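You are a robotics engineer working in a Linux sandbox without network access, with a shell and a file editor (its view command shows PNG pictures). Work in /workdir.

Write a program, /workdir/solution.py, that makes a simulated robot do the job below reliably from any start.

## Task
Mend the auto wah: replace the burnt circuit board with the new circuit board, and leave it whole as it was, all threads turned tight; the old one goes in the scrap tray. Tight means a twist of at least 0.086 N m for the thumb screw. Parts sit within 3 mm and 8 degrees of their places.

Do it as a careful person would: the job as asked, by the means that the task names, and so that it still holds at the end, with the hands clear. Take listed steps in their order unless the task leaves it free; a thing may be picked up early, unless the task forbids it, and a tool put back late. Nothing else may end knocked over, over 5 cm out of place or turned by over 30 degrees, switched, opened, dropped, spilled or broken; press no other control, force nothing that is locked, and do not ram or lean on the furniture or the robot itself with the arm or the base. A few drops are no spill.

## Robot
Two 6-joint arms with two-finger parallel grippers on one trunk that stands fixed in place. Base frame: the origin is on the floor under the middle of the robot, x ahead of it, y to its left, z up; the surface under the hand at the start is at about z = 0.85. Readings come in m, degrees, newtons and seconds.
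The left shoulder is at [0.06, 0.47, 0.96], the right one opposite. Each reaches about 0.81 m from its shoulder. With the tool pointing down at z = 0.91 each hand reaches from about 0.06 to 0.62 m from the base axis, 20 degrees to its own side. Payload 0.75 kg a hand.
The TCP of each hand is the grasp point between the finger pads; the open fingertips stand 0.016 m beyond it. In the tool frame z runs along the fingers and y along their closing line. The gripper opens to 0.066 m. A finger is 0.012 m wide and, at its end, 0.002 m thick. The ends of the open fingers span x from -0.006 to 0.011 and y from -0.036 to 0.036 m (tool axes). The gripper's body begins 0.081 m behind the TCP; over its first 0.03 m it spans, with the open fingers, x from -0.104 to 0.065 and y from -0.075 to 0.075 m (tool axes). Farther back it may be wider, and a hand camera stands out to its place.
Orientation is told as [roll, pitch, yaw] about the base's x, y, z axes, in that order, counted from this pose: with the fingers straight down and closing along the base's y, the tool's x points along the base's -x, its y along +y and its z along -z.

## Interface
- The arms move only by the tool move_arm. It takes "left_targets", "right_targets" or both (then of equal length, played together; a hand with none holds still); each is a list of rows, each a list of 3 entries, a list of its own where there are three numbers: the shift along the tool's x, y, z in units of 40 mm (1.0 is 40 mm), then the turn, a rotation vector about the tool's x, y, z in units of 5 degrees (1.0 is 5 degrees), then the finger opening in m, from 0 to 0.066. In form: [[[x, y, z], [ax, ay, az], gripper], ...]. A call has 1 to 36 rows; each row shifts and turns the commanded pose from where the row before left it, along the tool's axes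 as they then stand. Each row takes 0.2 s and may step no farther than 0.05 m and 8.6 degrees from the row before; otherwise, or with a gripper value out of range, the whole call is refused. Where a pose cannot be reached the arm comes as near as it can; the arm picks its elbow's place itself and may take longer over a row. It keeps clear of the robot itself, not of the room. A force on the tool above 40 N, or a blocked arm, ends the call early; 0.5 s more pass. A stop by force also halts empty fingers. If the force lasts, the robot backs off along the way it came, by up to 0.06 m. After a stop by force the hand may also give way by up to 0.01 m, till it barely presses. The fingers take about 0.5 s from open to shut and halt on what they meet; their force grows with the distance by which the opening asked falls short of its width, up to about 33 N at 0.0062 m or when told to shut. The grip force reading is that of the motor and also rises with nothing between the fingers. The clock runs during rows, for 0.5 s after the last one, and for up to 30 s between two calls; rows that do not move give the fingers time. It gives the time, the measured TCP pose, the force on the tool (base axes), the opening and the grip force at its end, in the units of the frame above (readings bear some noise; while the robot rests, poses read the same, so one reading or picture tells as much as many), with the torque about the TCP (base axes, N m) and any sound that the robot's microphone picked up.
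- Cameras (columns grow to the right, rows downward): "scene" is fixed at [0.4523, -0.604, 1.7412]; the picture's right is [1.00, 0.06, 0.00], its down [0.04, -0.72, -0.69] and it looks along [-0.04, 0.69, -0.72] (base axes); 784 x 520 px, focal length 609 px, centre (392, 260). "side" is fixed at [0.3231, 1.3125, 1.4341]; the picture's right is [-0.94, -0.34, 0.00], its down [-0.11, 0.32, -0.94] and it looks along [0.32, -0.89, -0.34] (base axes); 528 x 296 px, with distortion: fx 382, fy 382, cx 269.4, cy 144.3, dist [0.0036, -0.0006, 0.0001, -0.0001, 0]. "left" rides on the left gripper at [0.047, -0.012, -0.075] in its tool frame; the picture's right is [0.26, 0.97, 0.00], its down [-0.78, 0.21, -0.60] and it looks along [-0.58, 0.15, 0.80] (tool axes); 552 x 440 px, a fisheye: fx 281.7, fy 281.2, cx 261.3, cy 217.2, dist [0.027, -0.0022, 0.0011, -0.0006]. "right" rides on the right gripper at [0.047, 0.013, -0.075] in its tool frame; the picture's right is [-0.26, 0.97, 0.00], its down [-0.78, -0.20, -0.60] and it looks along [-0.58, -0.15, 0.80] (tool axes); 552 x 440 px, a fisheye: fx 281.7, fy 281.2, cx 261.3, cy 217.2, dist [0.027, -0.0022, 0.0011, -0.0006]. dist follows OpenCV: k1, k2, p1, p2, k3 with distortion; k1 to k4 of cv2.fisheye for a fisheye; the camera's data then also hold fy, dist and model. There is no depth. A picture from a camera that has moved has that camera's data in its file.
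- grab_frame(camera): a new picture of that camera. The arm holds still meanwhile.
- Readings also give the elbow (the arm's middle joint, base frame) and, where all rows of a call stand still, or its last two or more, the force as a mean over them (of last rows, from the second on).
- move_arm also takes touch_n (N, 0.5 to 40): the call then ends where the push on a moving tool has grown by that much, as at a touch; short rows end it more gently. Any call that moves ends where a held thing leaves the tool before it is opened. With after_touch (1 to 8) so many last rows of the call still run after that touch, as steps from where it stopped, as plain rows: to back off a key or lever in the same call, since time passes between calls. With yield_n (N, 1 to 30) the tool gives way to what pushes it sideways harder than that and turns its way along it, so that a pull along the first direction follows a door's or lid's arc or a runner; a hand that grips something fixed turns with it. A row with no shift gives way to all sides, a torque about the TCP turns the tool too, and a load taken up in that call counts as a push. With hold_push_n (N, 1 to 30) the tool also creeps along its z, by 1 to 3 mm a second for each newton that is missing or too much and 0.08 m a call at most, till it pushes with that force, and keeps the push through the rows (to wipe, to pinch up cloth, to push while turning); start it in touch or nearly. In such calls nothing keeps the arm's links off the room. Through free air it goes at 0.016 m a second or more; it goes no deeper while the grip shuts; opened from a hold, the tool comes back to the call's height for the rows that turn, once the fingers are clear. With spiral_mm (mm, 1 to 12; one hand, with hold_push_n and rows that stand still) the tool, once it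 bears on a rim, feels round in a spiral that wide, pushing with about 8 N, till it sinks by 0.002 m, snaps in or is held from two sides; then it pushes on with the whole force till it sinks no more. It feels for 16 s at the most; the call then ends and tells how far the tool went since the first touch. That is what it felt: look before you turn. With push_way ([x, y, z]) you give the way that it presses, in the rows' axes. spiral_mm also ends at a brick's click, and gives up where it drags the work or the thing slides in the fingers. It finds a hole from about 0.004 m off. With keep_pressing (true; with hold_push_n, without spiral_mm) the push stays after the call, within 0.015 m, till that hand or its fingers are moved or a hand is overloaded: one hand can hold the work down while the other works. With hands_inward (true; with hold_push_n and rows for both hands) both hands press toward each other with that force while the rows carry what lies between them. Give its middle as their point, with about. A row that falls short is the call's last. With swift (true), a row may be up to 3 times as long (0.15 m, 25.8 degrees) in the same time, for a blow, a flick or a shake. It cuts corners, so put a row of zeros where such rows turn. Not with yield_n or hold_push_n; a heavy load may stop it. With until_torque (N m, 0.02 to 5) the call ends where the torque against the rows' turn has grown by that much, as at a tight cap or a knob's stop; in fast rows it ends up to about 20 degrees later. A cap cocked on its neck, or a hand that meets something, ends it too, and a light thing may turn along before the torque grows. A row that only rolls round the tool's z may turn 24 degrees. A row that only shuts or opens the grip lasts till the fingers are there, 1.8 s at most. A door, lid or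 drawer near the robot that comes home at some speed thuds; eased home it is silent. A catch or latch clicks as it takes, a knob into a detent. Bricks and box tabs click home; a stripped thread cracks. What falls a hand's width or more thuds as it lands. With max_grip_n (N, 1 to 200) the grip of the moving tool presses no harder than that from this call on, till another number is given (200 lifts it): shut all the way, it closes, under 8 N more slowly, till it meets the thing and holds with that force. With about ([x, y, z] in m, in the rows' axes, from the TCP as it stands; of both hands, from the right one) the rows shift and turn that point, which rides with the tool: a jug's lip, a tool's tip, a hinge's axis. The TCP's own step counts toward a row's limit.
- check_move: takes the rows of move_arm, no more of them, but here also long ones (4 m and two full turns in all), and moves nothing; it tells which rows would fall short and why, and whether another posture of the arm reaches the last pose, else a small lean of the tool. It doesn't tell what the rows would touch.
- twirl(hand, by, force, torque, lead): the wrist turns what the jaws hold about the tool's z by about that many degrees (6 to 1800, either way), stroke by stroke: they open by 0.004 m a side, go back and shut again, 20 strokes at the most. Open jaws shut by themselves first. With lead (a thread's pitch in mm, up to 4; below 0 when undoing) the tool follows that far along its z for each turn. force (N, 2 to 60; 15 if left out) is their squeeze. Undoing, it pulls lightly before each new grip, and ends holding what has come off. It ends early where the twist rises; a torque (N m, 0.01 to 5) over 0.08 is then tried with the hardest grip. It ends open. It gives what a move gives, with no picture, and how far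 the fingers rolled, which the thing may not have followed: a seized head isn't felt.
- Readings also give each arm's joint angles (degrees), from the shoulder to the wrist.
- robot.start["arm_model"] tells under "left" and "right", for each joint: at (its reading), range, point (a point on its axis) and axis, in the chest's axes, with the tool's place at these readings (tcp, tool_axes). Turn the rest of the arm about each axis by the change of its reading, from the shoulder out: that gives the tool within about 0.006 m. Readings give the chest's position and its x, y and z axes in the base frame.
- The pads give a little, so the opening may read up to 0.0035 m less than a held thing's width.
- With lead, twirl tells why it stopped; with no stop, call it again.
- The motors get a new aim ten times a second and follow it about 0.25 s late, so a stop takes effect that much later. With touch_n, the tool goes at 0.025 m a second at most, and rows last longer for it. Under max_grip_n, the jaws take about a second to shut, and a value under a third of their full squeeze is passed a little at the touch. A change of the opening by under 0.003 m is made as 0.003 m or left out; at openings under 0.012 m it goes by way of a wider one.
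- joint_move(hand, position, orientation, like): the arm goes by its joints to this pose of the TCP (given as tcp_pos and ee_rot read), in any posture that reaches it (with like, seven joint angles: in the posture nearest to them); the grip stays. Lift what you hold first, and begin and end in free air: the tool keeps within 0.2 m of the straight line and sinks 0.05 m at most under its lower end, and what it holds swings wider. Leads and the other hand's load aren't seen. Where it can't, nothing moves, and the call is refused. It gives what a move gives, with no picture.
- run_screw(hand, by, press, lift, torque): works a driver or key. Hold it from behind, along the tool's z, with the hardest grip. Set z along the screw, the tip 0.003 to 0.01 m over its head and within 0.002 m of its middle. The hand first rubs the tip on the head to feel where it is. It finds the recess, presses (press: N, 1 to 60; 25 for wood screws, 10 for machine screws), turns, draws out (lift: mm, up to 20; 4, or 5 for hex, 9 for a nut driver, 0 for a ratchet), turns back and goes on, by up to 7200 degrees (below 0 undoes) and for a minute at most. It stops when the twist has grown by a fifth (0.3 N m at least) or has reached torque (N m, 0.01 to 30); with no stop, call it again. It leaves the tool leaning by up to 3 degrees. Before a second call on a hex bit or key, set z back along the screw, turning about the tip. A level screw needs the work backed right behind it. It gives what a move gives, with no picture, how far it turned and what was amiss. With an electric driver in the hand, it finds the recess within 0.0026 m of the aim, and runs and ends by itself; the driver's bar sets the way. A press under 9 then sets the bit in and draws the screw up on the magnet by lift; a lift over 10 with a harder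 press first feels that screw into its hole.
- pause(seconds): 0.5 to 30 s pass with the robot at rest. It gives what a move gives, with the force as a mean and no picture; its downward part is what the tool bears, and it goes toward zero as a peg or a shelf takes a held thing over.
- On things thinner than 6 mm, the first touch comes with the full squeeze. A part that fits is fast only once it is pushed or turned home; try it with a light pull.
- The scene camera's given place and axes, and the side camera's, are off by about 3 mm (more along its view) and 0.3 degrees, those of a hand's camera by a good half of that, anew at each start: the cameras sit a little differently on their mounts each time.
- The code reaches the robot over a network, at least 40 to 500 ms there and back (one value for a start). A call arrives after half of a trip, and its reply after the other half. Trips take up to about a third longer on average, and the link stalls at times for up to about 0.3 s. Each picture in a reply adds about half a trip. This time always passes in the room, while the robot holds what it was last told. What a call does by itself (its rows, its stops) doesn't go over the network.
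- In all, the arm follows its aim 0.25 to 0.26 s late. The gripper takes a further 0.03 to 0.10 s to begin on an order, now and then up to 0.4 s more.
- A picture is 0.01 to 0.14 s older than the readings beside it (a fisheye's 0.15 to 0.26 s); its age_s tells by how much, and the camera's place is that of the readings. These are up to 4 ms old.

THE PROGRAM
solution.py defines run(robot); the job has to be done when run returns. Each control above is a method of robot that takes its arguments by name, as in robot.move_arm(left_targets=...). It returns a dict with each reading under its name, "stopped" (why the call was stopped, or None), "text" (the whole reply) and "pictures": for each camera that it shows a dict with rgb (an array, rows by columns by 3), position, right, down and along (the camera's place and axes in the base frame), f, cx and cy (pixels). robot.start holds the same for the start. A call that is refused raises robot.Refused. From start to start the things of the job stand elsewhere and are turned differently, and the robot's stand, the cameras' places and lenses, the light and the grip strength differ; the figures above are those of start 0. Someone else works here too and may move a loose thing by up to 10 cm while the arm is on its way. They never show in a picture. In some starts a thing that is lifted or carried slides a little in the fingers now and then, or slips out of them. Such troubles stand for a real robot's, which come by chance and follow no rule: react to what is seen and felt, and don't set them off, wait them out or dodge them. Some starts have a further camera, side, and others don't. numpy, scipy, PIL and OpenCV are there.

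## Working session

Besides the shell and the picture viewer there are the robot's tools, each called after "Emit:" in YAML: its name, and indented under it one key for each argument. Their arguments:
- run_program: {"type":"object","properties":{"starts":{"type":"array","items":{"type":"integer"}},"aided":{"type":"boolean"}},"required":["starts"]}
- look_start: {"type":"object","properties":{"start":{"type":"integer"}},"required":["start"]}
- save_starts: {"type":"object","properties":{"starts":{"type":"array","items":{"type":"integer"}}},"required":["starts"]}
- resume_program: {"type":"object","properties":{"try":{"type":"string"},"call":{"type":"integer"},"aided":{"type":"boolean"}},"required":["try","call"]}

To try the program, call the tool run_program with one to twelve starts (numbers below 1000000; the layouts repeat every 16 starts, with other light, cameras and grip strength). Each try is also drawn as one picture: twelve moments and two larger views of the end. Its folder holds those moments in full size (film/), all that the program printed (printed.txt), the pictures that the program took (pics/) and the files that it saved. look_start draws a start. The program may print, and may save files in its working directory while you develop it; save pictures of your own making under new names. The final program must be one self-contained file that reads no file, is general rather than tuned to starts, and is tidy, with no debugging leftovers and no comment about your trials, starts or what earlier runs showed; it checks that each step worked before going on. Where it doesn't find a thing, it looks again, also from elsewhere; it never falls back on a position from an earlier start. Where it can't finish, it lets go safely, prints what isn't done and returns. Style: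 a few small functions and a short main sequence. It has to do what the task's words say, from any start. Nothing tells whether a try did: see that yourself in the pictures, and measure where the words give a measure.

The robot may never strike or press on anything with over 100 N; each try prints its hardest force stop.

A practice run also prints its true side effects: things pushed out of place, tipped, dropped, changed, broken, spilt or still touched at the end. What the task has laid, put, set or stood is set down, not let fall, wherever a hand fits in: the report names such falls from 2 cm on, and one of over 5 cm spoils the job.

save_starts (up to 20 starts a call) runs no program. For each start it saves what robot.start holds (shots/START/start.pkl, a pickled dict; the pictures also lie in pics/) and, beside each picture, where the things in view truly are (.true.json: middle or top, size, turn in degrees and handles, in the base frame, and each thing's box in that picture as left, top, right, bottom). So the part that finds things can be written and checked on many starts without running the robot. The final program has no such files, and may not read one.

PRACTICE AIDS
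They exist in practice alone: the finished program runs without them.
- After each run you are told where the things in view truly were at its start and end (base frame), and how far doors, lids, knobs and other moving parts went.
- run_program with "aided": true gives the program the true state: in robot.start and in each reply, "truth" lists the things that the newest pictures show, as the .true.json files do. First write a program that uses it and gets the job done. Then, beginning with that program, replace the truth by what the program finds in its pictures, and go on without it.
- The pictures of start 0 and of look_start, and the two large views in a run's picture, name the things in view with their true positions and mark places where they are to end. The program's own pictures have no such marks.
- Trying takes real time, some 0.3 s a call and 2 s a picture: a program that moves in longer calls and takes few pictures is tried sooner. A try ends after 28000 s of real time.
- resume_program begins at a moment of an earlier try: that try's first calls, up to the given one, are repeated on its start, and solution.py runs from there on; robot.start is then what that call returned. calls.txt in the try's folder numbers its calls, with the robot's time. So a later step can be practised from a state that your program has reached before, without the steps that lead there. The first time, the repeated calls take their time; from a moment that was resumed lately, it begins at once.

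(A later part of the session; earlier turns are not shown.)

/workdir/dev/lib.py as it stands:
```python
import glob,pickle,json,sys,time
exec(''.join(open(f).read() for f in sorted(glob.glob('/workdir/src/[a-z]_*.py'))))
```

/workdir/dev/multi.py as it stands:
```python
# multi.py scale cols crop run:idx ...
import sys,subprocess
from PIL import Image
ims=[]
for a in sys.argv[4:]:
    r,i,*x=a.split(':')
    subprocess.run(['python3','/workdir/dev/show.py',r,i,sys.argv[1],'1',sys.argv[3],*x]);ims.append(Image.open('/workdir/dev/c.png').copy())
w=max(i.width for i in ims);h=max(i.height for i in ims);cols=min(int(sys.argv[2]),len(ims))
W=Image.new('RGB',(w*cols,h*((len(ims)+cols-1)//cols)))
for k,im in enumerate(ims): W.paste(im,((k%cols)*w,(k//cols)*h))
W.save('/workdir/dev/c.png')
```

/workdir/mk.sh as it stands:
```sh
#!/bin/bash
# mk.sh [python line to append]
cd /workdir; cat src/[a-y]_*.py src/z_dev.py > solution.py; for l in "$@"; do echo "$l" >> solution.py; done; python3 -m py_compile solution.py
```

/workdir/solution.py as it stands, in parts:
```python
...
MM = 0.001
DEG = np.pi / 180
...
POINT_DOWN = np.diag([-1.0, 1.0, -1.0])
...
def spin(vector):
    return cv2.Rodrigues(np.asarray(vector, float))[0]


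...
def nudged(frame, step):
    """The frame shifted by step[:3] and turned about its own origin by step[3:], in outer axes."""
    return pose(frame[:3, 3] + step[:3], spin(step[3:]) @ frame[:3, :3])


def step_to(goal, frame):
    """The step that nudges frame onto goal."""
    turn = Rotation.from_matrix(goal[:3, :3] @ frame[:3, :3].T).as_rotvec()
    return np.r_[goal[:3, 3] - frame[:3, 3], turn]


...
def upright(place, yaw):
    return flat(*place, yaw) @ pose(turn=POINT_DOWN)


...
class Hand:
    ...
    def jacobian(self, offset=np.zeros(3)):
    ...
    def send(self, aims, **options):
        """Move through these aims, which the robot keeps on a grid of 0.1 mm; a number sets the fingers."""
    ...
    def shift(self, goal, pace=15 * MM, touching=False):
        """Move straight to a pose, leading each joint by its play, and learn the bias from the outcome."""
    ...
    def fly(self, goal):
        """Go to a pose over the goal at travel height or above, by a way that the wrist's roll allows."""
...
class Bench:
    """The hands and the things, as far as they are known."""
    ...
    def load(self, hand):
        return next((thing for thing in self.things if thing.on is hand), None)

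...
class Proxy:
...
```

```bash
cd /workdir && grep -n "LOOK" runs/022_start9/log.txt | sed -n 14,26p | cut -c1-200; python3 dev/multi.py 1.3 3 70,20,470,330 022_start9:17 022_start9:19 022_start9:20 022_start13:18 022_start3:19 022_start9:34
```

```text
32:   LOOK 14 #72 left [ 0.6  1.3  1.6 -5.6  2.7  4.8] plate 0.96 [0.0, 0.0, 0.0] [0.0, 0.0, 0.0] | screw 0.97 [0.0, 51.0, 6.4] [0.0, 0.0, 0.0]
34:   LOOK 15 #76 left [ 0.8  1.3  2.  -5.6  2.7  5. ] plate 0.96 [0.0, 0.0, 0.0] [0.0, 0.0, 0.0] | screw 0.59 [0.0, 51.0, 6.4] [0.0, 0.0, 0.0]
39:   LOOK 16 #83 left [-1.9  1.   1.1 -5.6  3.3  4.4] rack 1.00 [-74.7, -0.4, -41.5] [0.0, 0.0, -0.0] | plate 0.87 [0.0, 0.0, 0.0] [0.0, 0.0, 0.0]
42:   LOOK 17 #86 left [-1.3  1.7  1.5 -5.6  3.2  4.8] rack 1.00 [-75.2, -0.2, -41.5] [0.0, 0.0, -0.3] | plate 0.93 [0.0, 0.0, 0.0] [0.0, 0.0, 0.0]
48:   LOOK 18 #90 left [-0.8  1.7  1.5 -5.6  3.3  5. ] rack 0.96 [-75.2, 0.0, -41.5] [0.0, 0.0, -0.2] | plate 1.00 [0.0, 0.0, 0.0] [0.0, 0.0, 0.0]
61:   LOOK 19 #102 left [-0.7  2.2  1.5 -5.5  3.3  5.2] rack 1.00 [-75.4, 0.4, -41.5] [0.0, 0.0, -0.0] | plate 0.77 [0.0, 0.0, 0.0] [0.0, 0.0, 0.0]
68:   LOOK 20 #107 left [-0.8  1.8  1.5 -5.5  3.3  5.2] rack 1.00 [-75.1, 0.0, -41.5] [0.0, 0.0, -0.1] | plate 0.96 [0.0, 0.0, 0.0] [0.0, 0.0, 0.0]
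79:   LOOK 21 #117 left [-0.6  1.7  1.4 -5.5  3.3  5.3] rack 1.00 [-75.3, 0.1, -41.5] [0.0, 0.0, -0.1] | plate 0.72 [0.0, 0.0, 0.0] [0.0, 0.0, 0.0]
86:   LOOK 22 #122 left [-0.7  1.2  1.8 -5.4  3.2  5.2] rack 1.00 [-75.1, -0.2, -41.5] [0.0, 0.0, -0.1] | plate 1.00 [0.0, 0.0, 0.0] [0.0, 0.0, 0.0]
95:   LOOK 23 #130 left [-0.6  1.2  1.6 -5.4  3.2  5.4] rack 1.00 [-75.0, -0.4, -41.5] [0.0, 0.0, -0.1] | plate 1.00 [0.0, 0.0, 0.0] [0.0, 0.0, 0.0]
110:   LOOK 24 #144 left [-0.6  1.2  1.4 -5.4  3.3  5.4] rack 1.00 [-74.9, -0.5, -41.5] [0.0, 0.0, -0.0] | plate 0.93 [0.0, 0.0, 0.0] [0.0, 0.0, 0.0]
125:   LOOK 25 #158 left [-0.8  1.2  1.8 -5.4  3.3  5.5] rack 1.00 [-75.0, -0.6, -41.5] [0.0, 0.0, 0.1] | plate 0.96 [0.0, 0.0, 0.0] [0.0, 0.0, 0.0]
140:   LOOK 26 #172 left [-0.6  1.   1.4 -5.3  3.3  5.6] rack 1.00 [-75.0, -0.6, -41.5] [0.0, 0.0, 0.2] | plate 0.93 [0.0, 0.0, 0.0] [0.0, 0.0, 0.0]
```

View /workdir/dev/c.png

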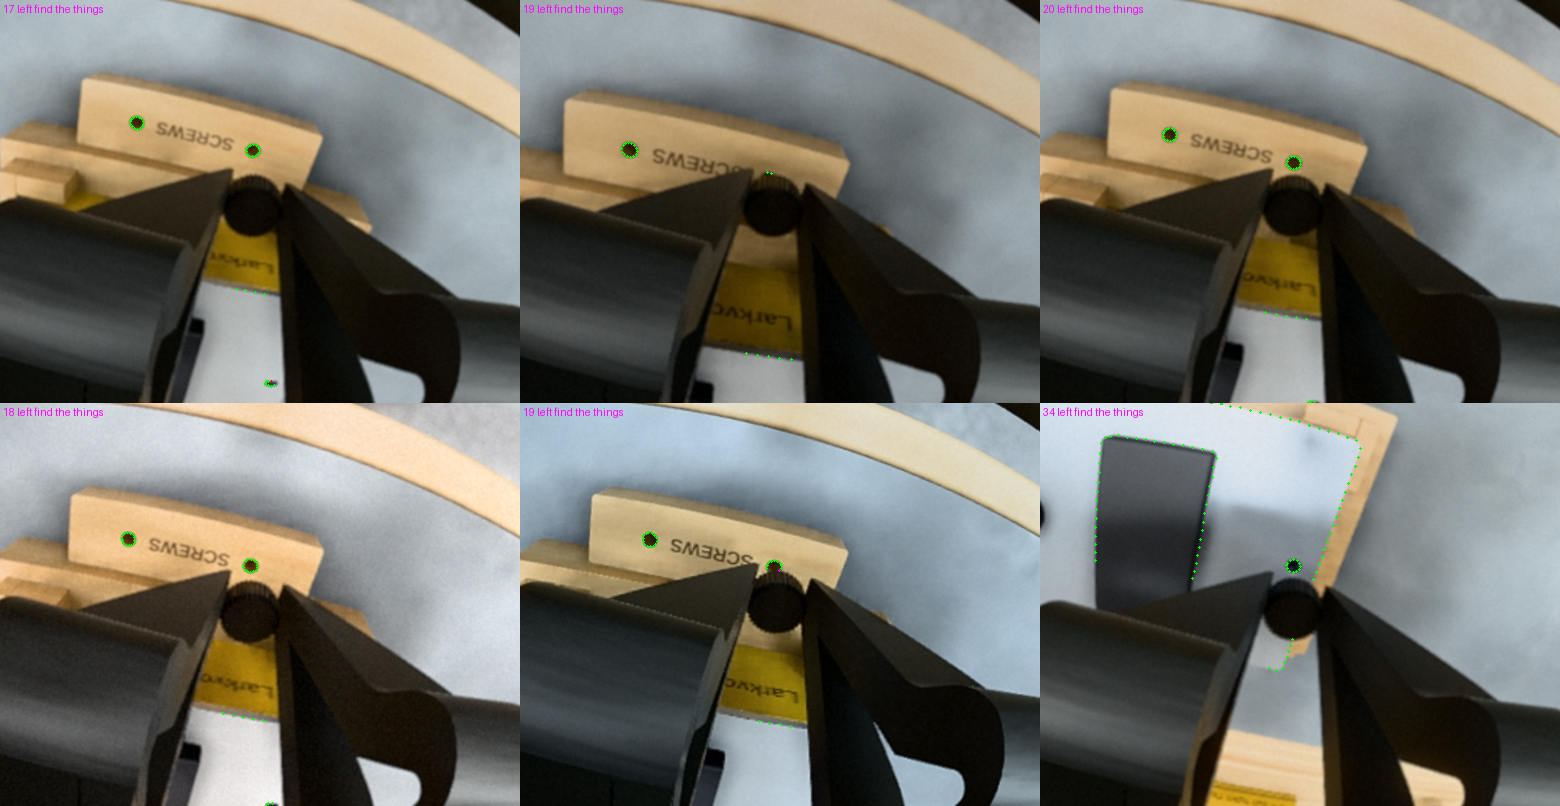

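```bash
cd /workdir && cat > dev/exp_arm2.py <<'EOF'

def run(robot):
    robot = Proxy(robot)
    bench = Bench(robot)
    hand = bench.hands[0]
    hand.fly(upright((0.38, 0.15, 0.99), 0))
    hand.shift(upright((0.38, 0.15, 0.97), 0))
    rec = []
    def go(tag, step):
        before, slope = hand.read, hand.jacobian()
        hand.exact = nudged(getattr(hand, 'exact', hand.aim), np.array(step) * U)
        hand.send([hand.exact])
        did = np.linalg.solve(slope, step_to(hand.read, before)) / DEG
        rec.append((tag, 0, 1, did, hand.read, hand.aim, hand.joints, hand.reply['left_wrist_force']))
    r = np.sqrt(.5)
    for tag, step, n in (('z', (0, 0, -.5, 0, 0, 0), 14), ('yaw', (0, 0, 0, 0, 0, .1), 24), ('yaw', (0, 0, 0, 0, 0, -.23), 12),
                         ('roll', (0, 0, 0, .1, 0, 0), 24), ('pitch', (0, 0, 0, 0, .15, 0), 16),
                         ('rad', (.5 * r, -.5 * r, 0, 0, 0, 0), 18), ('rad', (-.5 * r, .5 * r, 0, 0, 0, 0), 18),
                         ('tan', (.4 * r, .4 * r, 0, 0, 0, 0), 14), ('tan', (-.4 * r, -.4 * r, 0, 0, 0, 0), 16)):
        for _ in range(n): go(tag, step)
    pickle.dump(rec, open('rec.pkl', 'wb'))
EOF
./mk.sh && cat dev/exp_arm2.py >> solution.py && python3 -m py_compile solution.py && cat > dev/rec3.py <<'EOF'
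exec(open('/workdir/dev/lib.py').read())
rec=pickle.load(open(f'/workdir/runs/{sys.argv[1]}/rec.pkl','rb'))
e=lambda f:Rotation.from_matrix(f[:3,:3]@POINT_DOWN).as_euler('xyz',degrees=True)
q0=rec[0][6]; p0=rec[0][4][:3,3]; R=spin((0,0,np.pi/4))
for r in rec:
    print('%-5s'%r[0],'aim %5.2f %5.2f %5.2f'%tuple(e(r[5])),'read %4.1f %4.1f %4.1f'%tuple(e(r[4])),'aim %5.1f %5.1f %5.1f'%tuple(R@(r[5][:3,3]-p0)/MM),'at %5.1f %5.1f %5.1f'%tuple(R@(r[4][:3,3]-p0)/MM),'q',' '.join('%4.1f'%x for x in np.delete(r[6]-q0,2)/DEG))
EOF
```

```text
(no output)
```

Emit:
run_program:
  starts: [3]
  aided: true

```text
start 3: the program ran to its end; ended at 135 s after 158 calls; force stops 0; side effects: none; picture: runs/023_start3/film.png
truly, at the start (base frame, m): new circuit board middle [0.289, -0.105, 0.859], turned -79.0 degrees; back plate middle [0.36, 0.07, 0.912], turned -90.0 degrees; thumb screw middle [0.36, 0.121, 0.91], turned -90.0 degrees; thumb screw middle [0.36, 0.019, 0.91], turned -90.0 degrees; wah scrap top [0.434, -0.112, 0.854], turned -72.0 degrees; wah pedal case middle [0.36, 0.07, 0.883], turned -90.0 degrees; scrap tray middle [0.434, -0.112, 0.864], turned -72.0 degrees; nine-volt battery middle [0.585, -0.065, 0.874], turned -117.0 degrees; test button middle [0.614, 0.162, 0.887], slid to -0.0 (shut 0.0, open 0.004); nine-volt battery middle [0.6, 0.03, 0.874], turned -98.0 degrees; battery tester middle [0.63, 0.14, 0.865], turned -90.0 degrees; tip tinner tin lid middle [0.59, 0.33, 0.865], turned -90.0 degrees; nine-volt battery middle [0.645, -0.005, 0.874], turned -56.0 degrees
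truly, at the end (base frame, m): new circuit board middle [0.289, -0.105, 0.859], turned -79.0 degrees; back plate middle [0.36, 0.07, 0.912], turned -90.0 degrees; thumb screw middle [0.36, 0.121, 0.91], turned -90.0 degrees; thumb screw middle [0.36, 0.019, 0.91], turned -90.0 degrees; wah scrap top [0.434, -0.112, 0.854], turned -72.0 degrees; wah pedal case middle [0.36, 0.07, 0.883], turned -90.0 degrees; test button middle [0.614, 0.162, 0.887], slid to -0.0 (shut 0.0, open 0.004); nine-volt battery middle [0.6, 0.03, 0.874], turned -98.0 degrees; battery tester middle [0.63, 0.14, 0.865], turned -90.0 degrees; scrap tray middle [0.434, -0.112, 0.864], turned -72.0 degrees; tip tinner tin lid middle [0.59, 0.33, 0.865], turned -90.0 degrees; tip tinner tin middle [0.59, 0.33, 0.857], turned -90.0 degrees; guitar pick middle [0.546, 0.377, 0.851], turned 21.0 degrees; nine-volt battery middle [0.585, -0.065, 0.874], turned -117.0 degrees; nine-volt battery middle [0.645, -0.005, 0.874], turned -56.0 degrees; desoldering wick middle [0.669, 0.299, 0.854], turned -75.0 degrees
truly, parts that move: test button slides from 0 (shut) to 4 (open) mm: -0 at the start, -0 to -0 on the way, -0 at the end
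```

```bash
cd /workdir; python3 dev/rec3.py 023_start3
```

```text
z     aim -0.21  0.07 -0.18 read -0.0  0.2 -0.1 aim   0.8  -0.1  -1.7 at   0.0   0.0   0.0 q  0.0  0.0  0.0  0.0  0.0  0.0
z     aim -0.21  0.07 -0.18 read -0.0  0.2 -0.1 aim   0.8  -0.1  -2.2 at  -0.1   0.0  -1.5 q  0.0  0.0  0.3  0.0 -0.2  0.0
z     aim -0.21  0.07 -0.18 read -0.0  0.2 -0.1 aim   0.8  -0.1  -2.7 at  -0.2   0.1  -1.8 q  0.0  0.1  0.3  0.0 -0.3  0.0
z     aim -0.21  0.07 -0.18 read -0.0  0.2 -0.1 aim   0.8  -0.1  -3.2 at  -0.1   0.1  -2.0 q  0.0  0.1  0.3  0.0 -0.3  0.0
z     aim -0.21  0.07 -0.18 read -0.0  0.2 -0.1 aim   0.8  -0.1  -3.7 at  -0.2  -0.2  -2.4 q  0.0  0.1  0.4  0.0 -0.3  0.0
z     aim -0.21  0.07 -0.18 read -0.1  0.2 -0.1 aim   0.8  -0.1  -4.2 at   0.3  -0.1  -2.9 q  0.0  0.1  0.4  0.0 -0.6  0.0
z     aim -0.21  0.07 -0.18 read -0.0  0.2 -0.1 aim   0.8  -0.1  -4.7 at   0.3  -0.1  -3.1 q  0.0  0.1  0.5  0.0 -0.6  0.0
z     aim -0.21  0.07 -0.18 read -0.0  0.2 -0.1 aim   0.8  -0.1  -5.2 at   0.1  -0.0  -4.1 q  0.0  0.1  0.6  0.0 -0.7  0.0
z     aim -0.21  0.07 -0.18 read -0.0  0.2 -0.1 aim   0.8  -0.1  -5.7 at   0.0   0.0  -4.3 q  0.0  0.1  0.7  0.0 -0.7  0.0
z     aim -0.21  0.07 -0.18 read -0.0  0.2 -0.1 aim   0.8  -0.1  -6.2 at   0.4  -0.0  -5.0 q  0.0  0.2  0.7  0.0 -0.9  0.0
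z     aim -0.21  0.07 -0.18 read -0.0  0.2 -0.1 aim   0.8  -0.1  -6.7 at   0.1  -0.2  -5.7 q  0.0  0.2  0.8  0.0 -1.0  0.0
z     aim -0.21  0.07 -0.18 read -0.0  0.2 -0.1 aim   0.8  -0.1  -7.2 at   0.0  -0.1  -6.0 q  0.0  0.2  0.9  0.0 -1.0  0.0
z     aim -0.21  0.07 -0.18 read -0.0  0.2 -0.1 aim   0.8  -0.1  -7.7 at  -0.1  -0.1  -7.4 q  0.0  0.3  1.1  0.0 -1.2  0.0
z     aim -0.21  0.07 -0.18 read  0.1  0.2 -0.1 aim   0.8  -0.1  -8.2 at  -0.3  -0.1  -7.6 q  0.0  0.3  1.1  0.0 -1.2  0.0
yaw   aim -0.21  0.07 -0.08 read  0.1  0.2 -0.1 aim   0.8  -0.1  -8.2 at  -0.3  -0.1  -7.8 q  0.0  0.3  1.1  0.0 -1.3  0.0
yaw   aim -0.21  0.07  0.02 read  0.1  0.3 -0.1 aim   0.8  -0.1  -8.2 at  -0.7   0.0  -7.9 q  0.0  0.3  1.2  0.0 -1.3  0.0
yaw   aim -0.21  0.07  0.12 read  0.1  0.3 -0.1 aim   0.8  -0.1  -8.2 at  -0.7   0.0  -8.0 q  0.0  0.3  1.2  0.0 -1.3  0.0
yaw   aim -0.21  0.07  0.22 read  0.1  0.3 -0.1 aim   0.8  -0.1  -8.2 at  -0.8  -0.1  -8.2 q  0.0  0.3  1.2  0.0 -1.3  0.0
yaw   aim -0.21  0.07  0.32 read  0.1  0.3 -0.1 aim   0.8  -0.1  -8.2 at  -0.8   0.0  -8.3 q  0.0  0.3  1.2  0.0 -1.3  0.0
yaw   aim -0.21  0.07  0.42 read  0.1  0.3  0.2 aim   0.8  -0.1  -8.2 at  -0.6   0.2  -8.4 q  0.0  0.3  1.2  0.0 -1.3  0.3
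yaw   aim -0.21  0.07  0.52 read  0.2  0.3  0.2 aim   0.8  -0.1  -8.2 at  -0.7   0.1  -8.5 q  0.0  0.3  1.2  0.0 -1.3  0.3
yaw   aim -0.21  0.07  0.62 read  0.2  0.4  0.2 aim   0.8  -0.1  -8.2 at  -0.8   0.2  -8.7 q  0.0  0.3  1.2  0.0 -1.3  0.3
yaw   aim -0.21  0.07  0.72 read  0.2  0.4  0.2 aim   0.8  -0.1  -8.2 at  -0.8   0.1  -8.8 q  0.0  0.3  1.3  0.0 -1.3  0.3
yaw   aim -0.21  0.07  0.82 read  0.2  0.4  0.4 aim   0.8  -0.1  -8.2 at  -0.8   0.1  -8.9 q  0.0  0.4  1.3  0.0 -1.3  0.5
yaw   aim -0.21  0.07  0.92 read  0.2  0.4  0.4 aim   0.8  -0.1  -8.2 at  -0.8   0.0  -9.1 q  0.0  0.4  1.3  0.0 -1.3  0.5
yaw   aim -0.21  0.07  1.02 read  0.2  0.4  0.4 aim   0.8  -0.1  -8.2 at  -0.8   0.1  -9.1 q  0.0  0.4  1.3  0.0 -1.3  0.5
yaw   aim -0.21  0.07  1.12 read  0.2  0.4  0.7 aim   0.8  -0.1  -8.2 at  -0.8   0.0  -9.2 q  0.0  0.4  1.3  0.0 -1.3  0.9
yaw   aim -0.21  0.07  1.22 read  0.2  0.4  0.7 aim   0.8  -0.1  -8.2 at  -0.8   0.0  -9.3 q  0.0  0.4  1.3  0.0 -1.3  0.9
yaw   aim -0.21  0.07  1.32 read  0.2  0.4  1.0 aim   0.8  -0.1  -8.2 at  -0.9   0.1  -9.4 q  0.0  0.4  1.3  0.0 -1.3  1.1
yaw   aim -0.21  0.07  1.42 read  0.2  0.5  1.0 aim   0.8  -0.1  -8.2 at  -1.0   0.0  -9.5 q  0.0  0.4  1.3  0.0 -1.3  1.1
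yaw   aim -0.21  0.07  1.52 read  0.3  0.5  1.0 aim   0.8  -0.1  -8.2 at  -1.0   0.0  -9.6 q  0.0  0.4  1.3  0.0 -1.3  1.1
yaw   aim -0.21  0.07  1.62 read  0.3  0.5  1.0 aim   0.8  -0.1  -8.2 at  -1.1   0.0  -9.6 q  0.0  0.4  1.3  0.0 -1.3  1.1
yaw   aim -0.21  0.07  1.72 read  0.3  0.5  1.2 aim   0.8  -0.1  -8.2 at  -1.1   0.0  -9.6 q  0.0  0.4  1.3  0.0 -1.3  1.3
yaw   aim -0.21  0.07  1.82 read  0.3  0.5  1.4 aim   0.8  -0.1  -8.2 at  -1.1   0.0  -9.7 q  0.0  0.4  1.3  0.0 -1.3  1.5
yaw   aim -0.21  0.07  1.92 read  0.3  0.5  1.4 aim   0.8  -0.1  -8.2 at  -1.1  -0.1  -9.7 q  0.0  0.5  1.3  0.0 -1.2  1.5
yaw   aim -0.21  0.07  2.02 read  0.3  0.5  1.7 aim   0.8  -0.1  -8.2 at  -1.1  -0.1  -9.8 q  0.0  0.5  1.3  0.0 -1.2  1.8
yaw   aim -0.21  0.07  2.12 read  0.3  0.5  1.7 aim   0.8  -0.1  -8.2 at  -1.2  -0.1  -9.9 q  0.0  0.5  1.3  0.0 -1.2  1.8
yaw   aim -0.21  0.07  2.22 read  0.4  0.6  1.7 aim   0.8  -0.1  -8.2 at  -1.4  -0.1 -10.0 q  0.0  0.5  1.3  0.0 -1.2  1.8
yaw   aim -0.21  0.07  1.99 read  0.4  0.6  1.7 aim   0.8  -0.1  -8.2 at  -1.4  -0.1 -10.0 q  0.0  0.5  1.3  0.0 -1.2  1.8
yaw   aim -0.21  0.07  1.76 read  0.4  0.6  1.7 aim   0.8  -0.1  -8.2 at  -1.3  -0.1 -10.1 q  0.0  0.5  1.3  0.0 -1.2  1.8
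yaw   aim -0.21  0.07  1.53 read  0.4  0.6  1.2 aim   0.8  -0.1  -8.2 at  -1.3  -0.1 -10.1 q  0.0  0.5  1.3  0.0 -1.2  1.3
yaw   aim -0.21  0.07  1.30 read  0.4  0.6  1.2 aim   0.8  -0.1  -8.2 at  -1.3  -0.0 -10.5 q  0.0  0.5  1.3  0.0 -1.1  1.3
yaw   aim -0.21  0.07  1.07 read  0.4  0.7  1.2 aim   0.8  -0.1  -8.2 at  -1.6   0.0 -10.5 q  0.0  0.5  1.2  0.0 -1.0  1.3
yaw   aim -0.21  0.07  0.84 read  0.2  0.5  0.8 aim   0.8  -0.1  -8.2 at  -0.8  -0.1 -11.5 q  0.0  0.5  1.4  0.1 -1.5  0.9
yaw   aim -0.21  0.07  0.61 read  0.3  0.6  0.4 aim   0.8  -0.1  -8.2 at  -1.4   0.0 -11.5 q  0.0  0.5  1.4  0.1 -1.4  0.4
yaw   aim -0.21  0.07  0.38 read  0.3  0.7  0.4 aim   0.8  -0.1  -8.2 at  -1.4   0.0 -11.6 q  0.0  0.5  1.4  0.1 -1.4  0.4
yaw   aim -0.21  0.07  0.15 read  0.4  0.7  0.4 aim   0.8  -0.1  -8.2 at  -1.6  -0.1 -11.4 q  0.0  0.6  1.4  0.1 -1.3  0.4
yaw   aim -0.21  0.07 -0.08 read  0.4  0.6  0.2 aim   0.8  -0.1  -8.2 at  -1.5   0.2 -11.4 q  0.0  0.6  1.4  0.0 -1.3  0.3
yaw   aim -0.21  0.07 -0.31 read  0.4  0.6  0.2 aim   0.8  -0.1  -8.2 at  -1.5   0.2 -11.4 q  0.0  0.6  1.4  0.0 -1.3  0.3
yaw   aim -0.21  0.07 -0.54 read  0.3  0.6 -0.7 aim   0.8  -0.1  -8.2 at  -1.1   0.1 -11.4 q  0.0  0.6  1.4  0.0 -1.4 -0.6
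roll  aim -0.11  0.07 -0.54 read  0.4  0.7 -0.7 aim   0.8  -0.1  -8.2 at  -1.5   0.1 -11.4 q  0.0  0.6  1.4  0.0 -1.3 -0.6
roll  aim -0.01  0.07 -0.54 read  0.4  0.7 -0.7 aim   0.8  -0.1  -8.2 at  -1.5   0.1 -11.4 q  0.0  0.6  1.4  0.0 -1.3 -0.6
roll  aim  0.09  0.07 -0.54 read  0.4  0.7 -0.7 aim   0.8  -0.1  -8.2 at  -1.5   0.1 -11.4 q  0.0  0.6  1.4  0.0 -1.3 -0.6
roll  aim  0.19  0.07 -0.54 read  0.4  0.7 -0.7 aim   0.8  -0.1  -8.2 at  -1.4   0.0 -11.4 q  0.0  0.6  1.4  0.0 -1.3 -0.6
roll  aim  0.29  0.07 -0.54 read  0.4  0.7 -0.7 aim   0.8  -0.1  -8.2 at  -1.4   0.0 -11.4 q  0.0  0.6  1.4  0.0 -1.2 -0.6
roll  aim  0.39  0.07 -0.54 read  0.9  0.5 -0.6 aim   0.8  -0.1  -8.2 at  -2.3   0.6 -11.1 q  0.1  0.6  1.3 -0.4 -1.0 -0.3
roll  aim  0.49  0.07 -0.54 read  0.9  0.5 -0.6 aim   0.8  -0.1  -8.2 at  -2.2   0.6 -11.0 q  0.1  0.6  1.3 -0.5 -1.0 -0.3
roll  aim  0.59  0.07 -0.54 read  1.1  0.7 -0.6 aim   0.8  -0.1  -8.2 at  -2.8   0.7 -10.6 q  0.1  0.6  1.2 -0.5 -0.6 -0.3
roll  aim  0.69  0.07 -0.54 read  1.1  0.7 -0.6 aim   0.8  -0.1  -8.2 at  -2.7   0.7 -10.7 q  0.1  0.7  1.1 -0.5 -0.6 -0.3
roll  aim  0.79  0.07 -0.54 read  1.1  0.7 -0.6 aim   0.8  -0.1  -8.2 at  -2.6   0.6 -10.7 q  0.1  0.7  1.1 -0.5 -0.6 -0.3
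roll  aim  0.89  0.08 -0.54 read  1.1  0.7 -0.6 aim   0.8  -0.1  -8.2 at  -2.5   0.6 -10.6 q  0.1  0.7  1.1 -0.5 -0.6 -0.3
roll  aim  0.99  0.08 -0.54 read  1.1  0.7 -0.6 aim   0.8  -0.1  -8.2 at  -2.5   0.6 -10.6 q  0.1  0.7  1.0 -0.5 -0.6 -0.3
roll  aim  1.09  0.08 -0.54 read  1.6  0.5 -0.6 aim   0.8  -0.1  -8.2 at  -2.9   1.2  -9.9 q  0.2  0.8  0.8 -1.0 -0.2 -0.1
roll  aim  1.19  0.08 -0.54 read  1.8  0.7 -0.6 aim   0.8  -0.1  -8.2 at  -2.8   1.0 -11.1 q  0.3  1.0  0.6 -1.0  0.1 -0.1
roll  aim  1.28  0.08 -0.54 read  1.8  0.7 -0.6 aim   0.8  -0.1  -8.2 at  -2.7   1.0 -11.0 q  0.3  1.1  0.6 -1.0  0.1 -0.1
roll  aim  1.38  0.08 -0.54 read  1.8  0.7 -0.6 aim   0.8  -0.1  -8.2 at  -2.5   1.0 -11.0 q  0.3  1.1  0.6 -1.0  0.1 -0.1
roll  aim  1.48  0.08 -0.54 read  1.8  0.7 -0.6 aim   0.8  -0.1  -8.2 at  -2.5   0.9 -10.9 q  0.3  1.1  0.5 -0.9  0.1 -0.1
roll  aim  1.58  0.08 -0.54 read  1.9  0.6 -0.6 aim   0.8  -0.1  -8.2 at  -2.2   0.6 -11.0 q  0.4  1.1  0.5 -1.1  0.1  0.1
roll  aim  1.68  0.08 -0.54 read  1.9  0.6 -0.6 aim   0.8  -0.1  -8.2 at  -2.2   0.6 -11.0 q  0.4  1.1  0.5 -1.1  0.1  0.1
roll  aim  1.78  0.08 -0.53 read  2.3  0.8 -0.6 aim   0.8  -0.1  -8.2 at  -2.2   0.8 -10.6 q  0.4  1.3  0.1 -1.2  0.7  0.2
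roll  aim  1.88  0.09 -0.53 read  2.4  0.8 -0.5 aim   0.8  -0.1  -8.2 at  -1.7   0.8 -10.8 q  0.5  1.5 -0.1 -1.3  0.8  0.3
roll  aim  1.98  0.09 -0.53 read  2.4  0.8 -0.5 aim   0.8  -0.1  -8.2 at  -1.7   0.8 -10.9 q  0.5  1.5 -0.1 -1.3  0.8  0.3
roll  aim  2.08  0.09 -0.53 read  2.4  0.8 -0.5 aim   0.8  -0.1  -8.2 at  -1.6   0.8 -10.9 q  0.5  1.5 -0.1 -1.3  0.8  0.3
roll  aim  2.18  0.09 -0.53 read  2.4  0.8 -0.5 aim   0.8  -0.1  -8.2 at  -1.6   0.8 -11.0 q  0.5  1.5 -0.1 -1.3  0.8  0.3
pitch aim  2.18  0.24 -0.53 read  2.4  0.8 -0.5 aim   0.8  -0.1  -8.2 at  -1.6   0.7 -11.0 q  0.5  1.5 -0.1 -1.3  0.8  0.3
pitch aim  2.18  0.39 -0.53 read  2.6  0.9 -0.5 aim   0.8  -0.1  -8.2 at  -2.4   0.7 -11.0 q  0.5  1.5 -0.1 -1.3  1.0  0.3
pitch aim  2.18  0.54 -0.53 read  2.6  1.0 -0.5 aim   0.8  -0.1  -8.2 at  -2.3   0.7 -11.1 q  0.5  1.6 -0.2 -1.3  1.0  0.3
pitch aim  2.18  0.69 -0.53 read  2.8  1.1 -0.5 aim   0.8  -0.1  -8.2 at  -2.4   0.4 -11.8 q  0.5  1.8 -0.4 -1.3  1.3  0.3
pitch aim  2.18  0.84 -0.53 read  2.7  1.1 -0.5 aim   0.8  -0.1  -8.2 at  -2.3   0.4 -11.7 q  0.5  1.8 -0.4 -1.3  1.3  0.3
pitch aim  2.18  0.99 -0.53 read  2.7  1.1 -0.5 aim   0.8  -0.1  -8.2 at  -2.1   0.4 -11.7 q  0.5  1.8 -0.4 -1.3  1.3  0.3
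pitch aim  2.18  1.14 -0.53 read  3.0  1.7 -0.5 aim   0.8  -0.1  -8.2 at  -1.8  -0.4 -11.1 q  0.5  2.3 -1.2 -1.1  2.2  0.3
pitch aim  2.17  1.29 -0.53 read  3.0  1.7 -0.5 aim   0.8  -0.1  -8.2 at  -1.8  -0.5 -11.0 q  0.5  2.3 -1.3 -1.1  2.3  0.3
pitch aim  2.17  1.44 -0.53 read  3.0  1.7 -0.5 aim   0.8  -0.1  -8.2 at  -1.7  -0.4 -11.0 q  0.5  2.3 -1.3 -1.1  2.3  0.3
pitch aim  2.17  1.59 -0.53 read  2.8  1.9 -0.5 aim   0.8  -0.1  -8.2 at  -1.7  -1.4 -10.9 q  0.5  2.3 -1.3 -0.8  2.3  0.2
pitch aim  2.17  1.74 -0.53 read  2.8  2.0 -0.5 aim   0.8  -0.1  -8.2 at  -1.7  -1.4 -10.9 q  0.5  2.3 -1.3 -0.8  2.3  0.2
pitch aim  2.17  1.89 -0.53 read  2.8  2.0 -0.5 aim   0.8  -0.1  -8.2 at  -1.6  -1.5 -10.9 q  0.5  2.3 -1.4 -0.8  2.3  0.2
pitch aim  2.17  2.04 -0.53 read  2.6  2.7 -0.6 aim   0.8  -0.1  -8.2 at  -1.8  -0.8 -10.9 q  0.1  2.6 -1.8 -0.1  2.9 -0.3
pitch aim  2.17  2.19 -0.53 read  2.7  2.7 -0.6 aim   0.8  -0.1  -8.2 at  -1.7  -0.7 -11.0 q  0.1  2.7 -1.8 -0.1  2.9 -0.4
pitch aim  2.16  2.34 -0.53 read  2.6  2.7 -0.6 aim   0.8  -0.1  -8.2 at  -1.3  -0.6 -10.6 q  0.1  2.7 -1.9 -0.1  3.0 -0.4
pitch aim  2.16  2.49 -0.53 read  2.7  2.8 -0.6 aim   0.8  -0.1  -8.2 at  -1.6  -0.6 -10.6 q  0.1  2.7 -2.0 -0.1  3.1 -0.4
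rad   aim  2.16  2.49 -0.53 read  2.8  2.9 -0.6 aim   1.4  -0.1  -8.2 at  -1.3  -0.6 -11.1 q  0.1  2.9 -2.1 -0.1  3.2 -0.4
rad   aim  2.16  2.49 -0.53 read  2.8  2.9 -0.6 aim   1.8  -0.1  -8.2 at  -1.0  -0.6 -10.5 q  0.1  2.9 -2.3 -0.1  3.4 -0.4
rad   aim  2.16  2.49 -0.53 read  2.8  2.9 -0.6 aim   2.4  -0.1  -8.2 at  -0.8  -0.6 -10.9 q  0.1  3.0 -2.4 -0.1  3.4 -0.4
rad   aim  2.16  2.49 -0.53 read  2.8  2.9 -0.6 aim   2.8  -0.1  -8.2 at  -0.7  -0.6 -10.9 q  0.1  3.0 -2.4 -0.1  3.4 -0.4
rad   aim  2.16  2.49 -0.53 read  2.8  2.9 -0.6 aim   3.4  -0.1  -8.2 at   0.1  -0.6 -11.2 q  0.1  3.2 -2.6 -0.1  3.4 -0.4
rad   aim  2.16  2.49 -0.53 read  2.8  2.9 -0.6 aim   3.8  -0.1  -8.2 at   0.3  -0.6 -10.7 q  0.1  3.2 -2.7 -0.1  3.5 -0.4
rad   aim  2.16  2.49 -0.53 read  2.8  2.9 -0.5 aim   4.4  -0.1  -8.2 at   0.4  -0.5 -11.1 q  0.1  3.3 -2.8 -0.1  3.5 -0.4
rad   aim  2.16  2.49 -0.53 read  2.8  2.9 -0.6 aim   4.8  -0.1  -8.2 at   1.7  -0.6 -10.7 q  0.1  3.5 -3.2 -0.1  3.7 -0.4
rad   aim  2.16  2.49 -0.53 read  2.9  3.0 -0.6 aim   5.4  -0.1  -8.2 at   1.8  -0.5 -10.8 q  0.1  3.5 -3.2 -0.1  3.8 -0.4
rad   aim  2.16  2.49 -0.53 read  2.9  3.0 -0.6 aim   5.8  -0.1  -8.2 at   1.9  -0.5 -10.8 q  0.1  3.5 -3.2 -0.1  3.8 -0.4
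rad   aim  2.16  2.49 -0.53 read  2.8  3.0 -0.6 aim   6.4  -0.1  -8.2 at   2.7  -0.6 -10.8 q  0.1  3.7 -3.5 -0.1  3.9 -0.4
rad   aim  2.16  2.49 -0.53 read  2.8  3.0 -0.5 aim   6.8  -0.1  -8.2 at   2.8  -0.5 -10.7 q  0.1  3.7 -3.6 -0.1  3.9 -0.4
rad   aim  2.16  2.49 -0.53 read  2.8  3.0 -0.5 aim   7.4  -0.1  -8.2 at   3.5  -0.4 -10.7 q  0.1  3.9 -3.8 -0.1  4.0 -0.4
rad   aim  2.16  2.49 -0.53 read  2.9  3.0 -0.5 aim   7.8  -0.1  -8.2 at   3.6  -0.4 -10.9 q  0.1  3.9 -3.9 -0.1  4.0 -0.4
rad   aim  2.16  2.49 -0.53 read  2.8  3.0 -0.5 aim   8.3  -0.1  -8.2 at   4.7  -0.7 -10.6 q  0.1  4.1 -4.1 -0.1  4.1 -0.4
rad   aim  2.16  2.49 -0.53 read  2.8  3.0 -0.5 aim   8.9  -0.1  -8.2 at   4.7  -0.6 -10.8 q  0.1  4.1 -4.2 -0.1  4.1 -0.4
rad   aim  2.16  2.49 -0.53 read  2.8  2.9 -0.5 aim   9.3  -0.1  -8.2 at   6.4  -0.5 -11.4 q  0.1  4.4 -4.6 -0.1  4.1 -0.4
rad   aim  2.16  2.49 -0.53 read  2.8  2.9 -0.5 aim   9.9  -0.1  -8.2 at   6.6  -0.5 -11.3 q  0.1  4.5 -4.6 -0.1  4.1 -0.4
rad   aim  2.16  2.49 -0.53 read  2.8  2.9 -0.5 aim   9.3  -0.1  -8.2 at   6.6  -0.5 -11.3 q  0.1  4.5 -4.7 -0.1  4.2 -0.4
rad   aim  2.16  2.49 -0.53 read  2.8  2.9 -0.5 aim   8.9  -0.1  -8.2 at   6.7  -0.5 -11.2 q  0.1  4.5 -4.7 -0.1  4.2 -0.4
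rad   aim  2.16  2.49 -0.53 read  2.8  2.9 -0.5 aim   8.3  -0.1  -8.2 at   6.8  -0.4 -11.2 q  0.1  4.5 -4.7 -0.1  4.2 -0.4
rad   aim  2.16  2.49 -0.53 read  2.8  2.9 -0.5 aim   7.8  -0.1  -8.2 at   6.7  -0.5 -11.2 q  0.1  4.5 -4.7 -0.1  4.2 -0.4
rad   aim  2.16  2.49 -0.53 read  2.8  2.9 -0.5 aim   7.4  -0.1  -8.2 at   6.7  -0.5 -11.3 q  0.1  4.5 -4.7 -0.1  4.2 -0.4
rad   aim  2.16  2.49 -0.53 read  2.8  3.0 -0.5 aim   6.8  -0.1  -8.2 at   6.6  -0.5 -11.4 q  0.1  4.5 -4.7 -0.1  4.2 -0.4
rad   aim  2.16  2.49 -0.53 read  3.0  3.1 -0.5 aim   6.4  -0.1  -8.2 at   5.6  -0.5 -12.6 q  0.1  4.5 -4.4 -0.1  4.2 -0.4
rad   aim  2.16  2.49 -0.53 read  3.1  3.3 -0.5 aim   5.8  -0.1  -8.2 at   4.1  -0.3 -14.3 q  0.1  4.5 -4.0 -0.1  4.0 -0.4
rad   aim  2.16  2.49 -0.53 read  3.2  3.4 -0.5 aim   5.4  -0.1  -8.2 at   3.7  -0.6 -15.2 q  0.1  4.5 -3.8 -0.1  4.0 -0.4
rad   aim  2.16  2.49 -0.53 read  3.3  3.5 -0.5 aim   4.8  -0.1  -8.2 at   2.9  -0.5 -16.4 q  0.1  4.5 -3.6 -0.1  3.9 -0.4
rad   aim  2.16  2.49 -0.53 read  3.3  3.5 -0.5 aim   4.4  -0.1  -8.2 at   2.8  -0.5 -16.4 q  0.1  4.5 -3.6 -0.1  3.9 -0.4
rad   aim  2.16  2.49 -0.53 read  3.3  3.5 -0.5 aim   3.8  -0.1  -8.2 at   2.7  -0.4 -16.4 q  0.1  4.4 -3.6 -0.1  3.9 -0.4
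rad   aim  2.16  2.49 -0.53 read  3.3  3.5 -0.5 aim   3.4  -0.1  -8.2 at   2.6  -0.5 -16.4 q  0.1  4.4 -3.6 -0.1  3.9 -0.4
rad   aim  2.16  2.49 -0.53 read  3.3  3.5 -0.5 aim   2.8  -0.1  -8.2 at   2.5  -0.4 -16.3 q  0.1  4.4 -3.5 -0.1  3.9 -0.4
rad   aim  2.16  2.49 -0.53 read  3.5  3.7 -0.5 aim   2.4  -0.1  -8.2 at   1.3  -0.4 -18.1 q  0.1  4.4 -3.1 -0.1  3.7 -0.4
rad   aim  2.16  2.49 -0.53 read  3.4  3.6 -0.5 aim   1.8  -0.1  -8.2 at   1.4  -0.4 -18.1 q  0.1  4.4 -3.1 -0.1  3.6 -0.4
rad   aim  2.16  2.49 -0.53 read  3.5  3.7 -0.5 aim   1.4  -0.1  -8.2 at  -0.1  -0.5 -19.8 q  0.1  4.3 -2.6 -0.1  3.4 -0.4
rad   aim  2.16  2.49 -0.53 read  3.5  3.7 -0.5 aim   0.8  -0.1  -8.2 at  -0.1  -0.5 -19.6 q  0.1  4.2 -2.6 -0.1  3.4 -0.4
tan   aim  2.16  2.49 -0.53 read  3.5  3.7 -0.5 aim   0.8   0.3  -8.2 at  -0.1  -0.4 -19.5 q  0.1  4.2 -2.6 -0.1  3.4 -0.4
tan   aim  2.16  2.49 -0.53 read  3.5  3.7 -0.5 aim   0.8   0.7  -8.2 at  -0.2  -0.5 -19.5 q  0.1  4.2 -2.5 -0.1  3.4 -0.4
tan   aim  2.16  2.49 -0.53 read  3.5  3.7 -0.5 aim   0.8   1.0  -8.2 at  -0.3  -0.4 -19.3 q  0.1  4.2 -2.5 -0.1  3.4 -0.4
tan   aim  2.16  2.49 -0.53 read  3.5  3.7 -0.5 aim   0.8   1.4  -8.2 at  -0.2   0.4 -19.2 q  0.0  4.1 -2.5 -0.1  3.4 -0.5
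tan   aim  2.16  2.49 -0.53 read  3.5  3.7 -0.5 aim   0.8   1.8  -8.2 at  -0.4   0.4 -19.1 q  0.0  4.1 -2.5 -0.1  3.4 -0.5
tan   aim  2.16  2.49 -0.53 read  3.5  3.7 -0.5 aim   0.8   2.3  -8.2 at  -0.4   0.4 -19.0 q  0.0  4.1 -2.4 -0.1  3.4 -0.5
tan   aim  2.16  2.49 -0.53 read  3.5  3.7 -0.5 aim   0.8   2.7  -8.2 at  -0.6   1.4 -18.8 q -0.2  4.0 -2.4 -0.1  3.4 -0.7
tan   aim  2.16  2.49 -0.53 read  3.4  3.7 -0.5 aim   0.8   3.1  -8.2 at  -0.6   1.5 -18.7 q -0.2  4.0 -2.4 -0.1  3.4 -0.7
tan   aim  2.16  2.49 -0.53 read  3.4  3.7 -0.5 aim   0.8   3.4  -8.2 at  -0.6   1.5 -18.7 q -0.2  4.0 -2.4 -0.1  3.4 -0.7
tan   aim  2.16  2.49 -0.53 read  3.4  3.7 -0.5 aim   0.8   3.8  -8.2 at  -0.7   1.7 -18.6 q -0.2  4.0 -2.4 -0.1  3.4 -0.7
tan   aim  2.16  2.49 -0.53 read  3.4  3.6 -0.5 aim   0.8   4.2  -8.2 at  -0.7   2.0 -18.4 q -0.2  4.0 -2.4 -0.1  3.4 -0.7
tan   aim  2.16  2.49 -0.53 read  3.4  3.6 -0.5 aim   0.8   4.7  -8.2 at  -0.7   3.0 -18.2 q -0.4  3.9 -2.4 -0.1  3.4 -0.9
tan   aim  2.16  2.49 -0.53 read  3.4  3.6 -0.5 aim   0.8   5.1  -8.2 at  -0.7   3.0 -18.1 q -0.4  3.9 -2.4 -0.1  3.3 -0.9
tan   aim  2.16  2.49 -0.53 read  3.4  3.6 -0.5 aim   0.8   5.5  -8.2 at  -0.8   3.0 -18.0 q -0.4  3.9 -2.4 -0.1  3.3 -0.9
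tan   aim  2.16  2.49 -0.53 read  3.4  3.6 -0.5 aim   0.8   5.1  -8.2 at  -0.8   3.0 -17.9 q -0.4  3.9 -2.4 -0.1  3.4 -0.9
tan   aim  2.16  2.49 -0.53 read  3.4  3.6 -0.5 aim   0.8   4.7  -8.2 at  -0.7   3.1 -17.7 q -0.4  3.9 -2.4 -0.1  3.4 -0.9
tan   aim  2.16  2.49 -0.53 read  3.3  3.6 -0.5 aim   0.8   4.2  -8.2 at  -0.8   3.3 -17.8 q -0.4  3.9 -2.4 -0.1  3.4 -0.9
tan   aim  2.16  2.49 -0.53 read  3.3  3.6 -0.5 aim   0.8   3.8  -8.2 at  -0.9   3.3 -17.7 q -0.4  3.8 -2.4 -0.1  3.4 -0.9
tan   aim  2.16  2.49 -0.53 read  3.3  3.6 -0.5 aim   0.8   3.4  -8.2 at  -0.9   3.3 -17.7 q -0.4  3.8 -2.4 -0.1  3.3 -0.9
tan   aim  2.16  2.49 -0.53 read  3.3  3.6 -0.5 aim   0.8   3.1  -8.2 at  -1.1   3.3 -17.6 q -0.4  3.8 -2.3 -0.1  3.3 -0.9
tan   aim  2.16  2.49 -0.53 read  3.3  3.6 -0.5 aim   0.8   2.7  -8.2 at  -1.1   3.3 -17.5 q -0.4  3.8 -2.3 -0.1  3.3 -0.9
tan   aim  2.16  2.49 -0.53 read  3.3  3.6 -0.5 aim   0.8   2.3  -8.2 at  -1.1   3.2 -17.5 q -0.4  3.8 -2.3 -0.1  3.3 -0.9
tan   aim  2.16  2.49 -0.53 read  3.3  3.6 -0.5 aim   0.8   1.8  -8.2 at  -1.1   3.1 -17.4 q -0.4  3.8 -2.3 -0.1  3.3 -0.9
tan   aim  2.16  2.49 -0.53 read  3.3  3.6 -0.5 aim   0.8   1.4  -8.2 at  -1.0   1.8 -17.3 q -0.2  3.7 -2.3 -0.1  3.3 -0.7
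tan   aim  2.16  2.49 -0.53 read  3.3  3.5 -0.5 aim   0.8   1.0  -8.2 at  -1.0   1.8 -17.2 q -0.2  3.7 -2.3 -0.1  3.3 -0.7
tan   aim  2.16  2.49 -0.53 read  3.3  3.5 -0.5 aim   0.8   0.7  -8.2 at  -1.0   1.8 -17.1 q -0.2  3.7 -2.3 -0.1  3.3 -0.7
tan   aim  2.16  2.49 -0.53 read  3.3  3.5 -0.5 aim   0.8   0.3  -8.2 at  -1.0   1.7 -16.9 q -0.2  3.7 -2.3 -0.1  3.3 -0.7
tan   aim  2.16  2.49 -0.53 read  3.3  3.5 -0.5 aim   0.8  -0.1  -8.2 at  -1.0   0.8 -16.9 q -0.1  3.7 -2.3 -0.1  3.3 -0.6
tan   aim  2.16  2.49 -0.53 read  3.3  3.5 -0.5 aim   0.8  -0.6  -8.2 at  -1.0   0.7 -16.7 q -0.1  3.7 -2.3 -0.1  3.3 -0.6
tan   aim  2.16  2.49 -0.53 read  3.3  3.5 -0.5 aim   0.8  -1.0  -8.2 at  -1.1  -0.1 -16.5 q  0.0  3.7 -2.3 -0.1  3.3 -0.5
```

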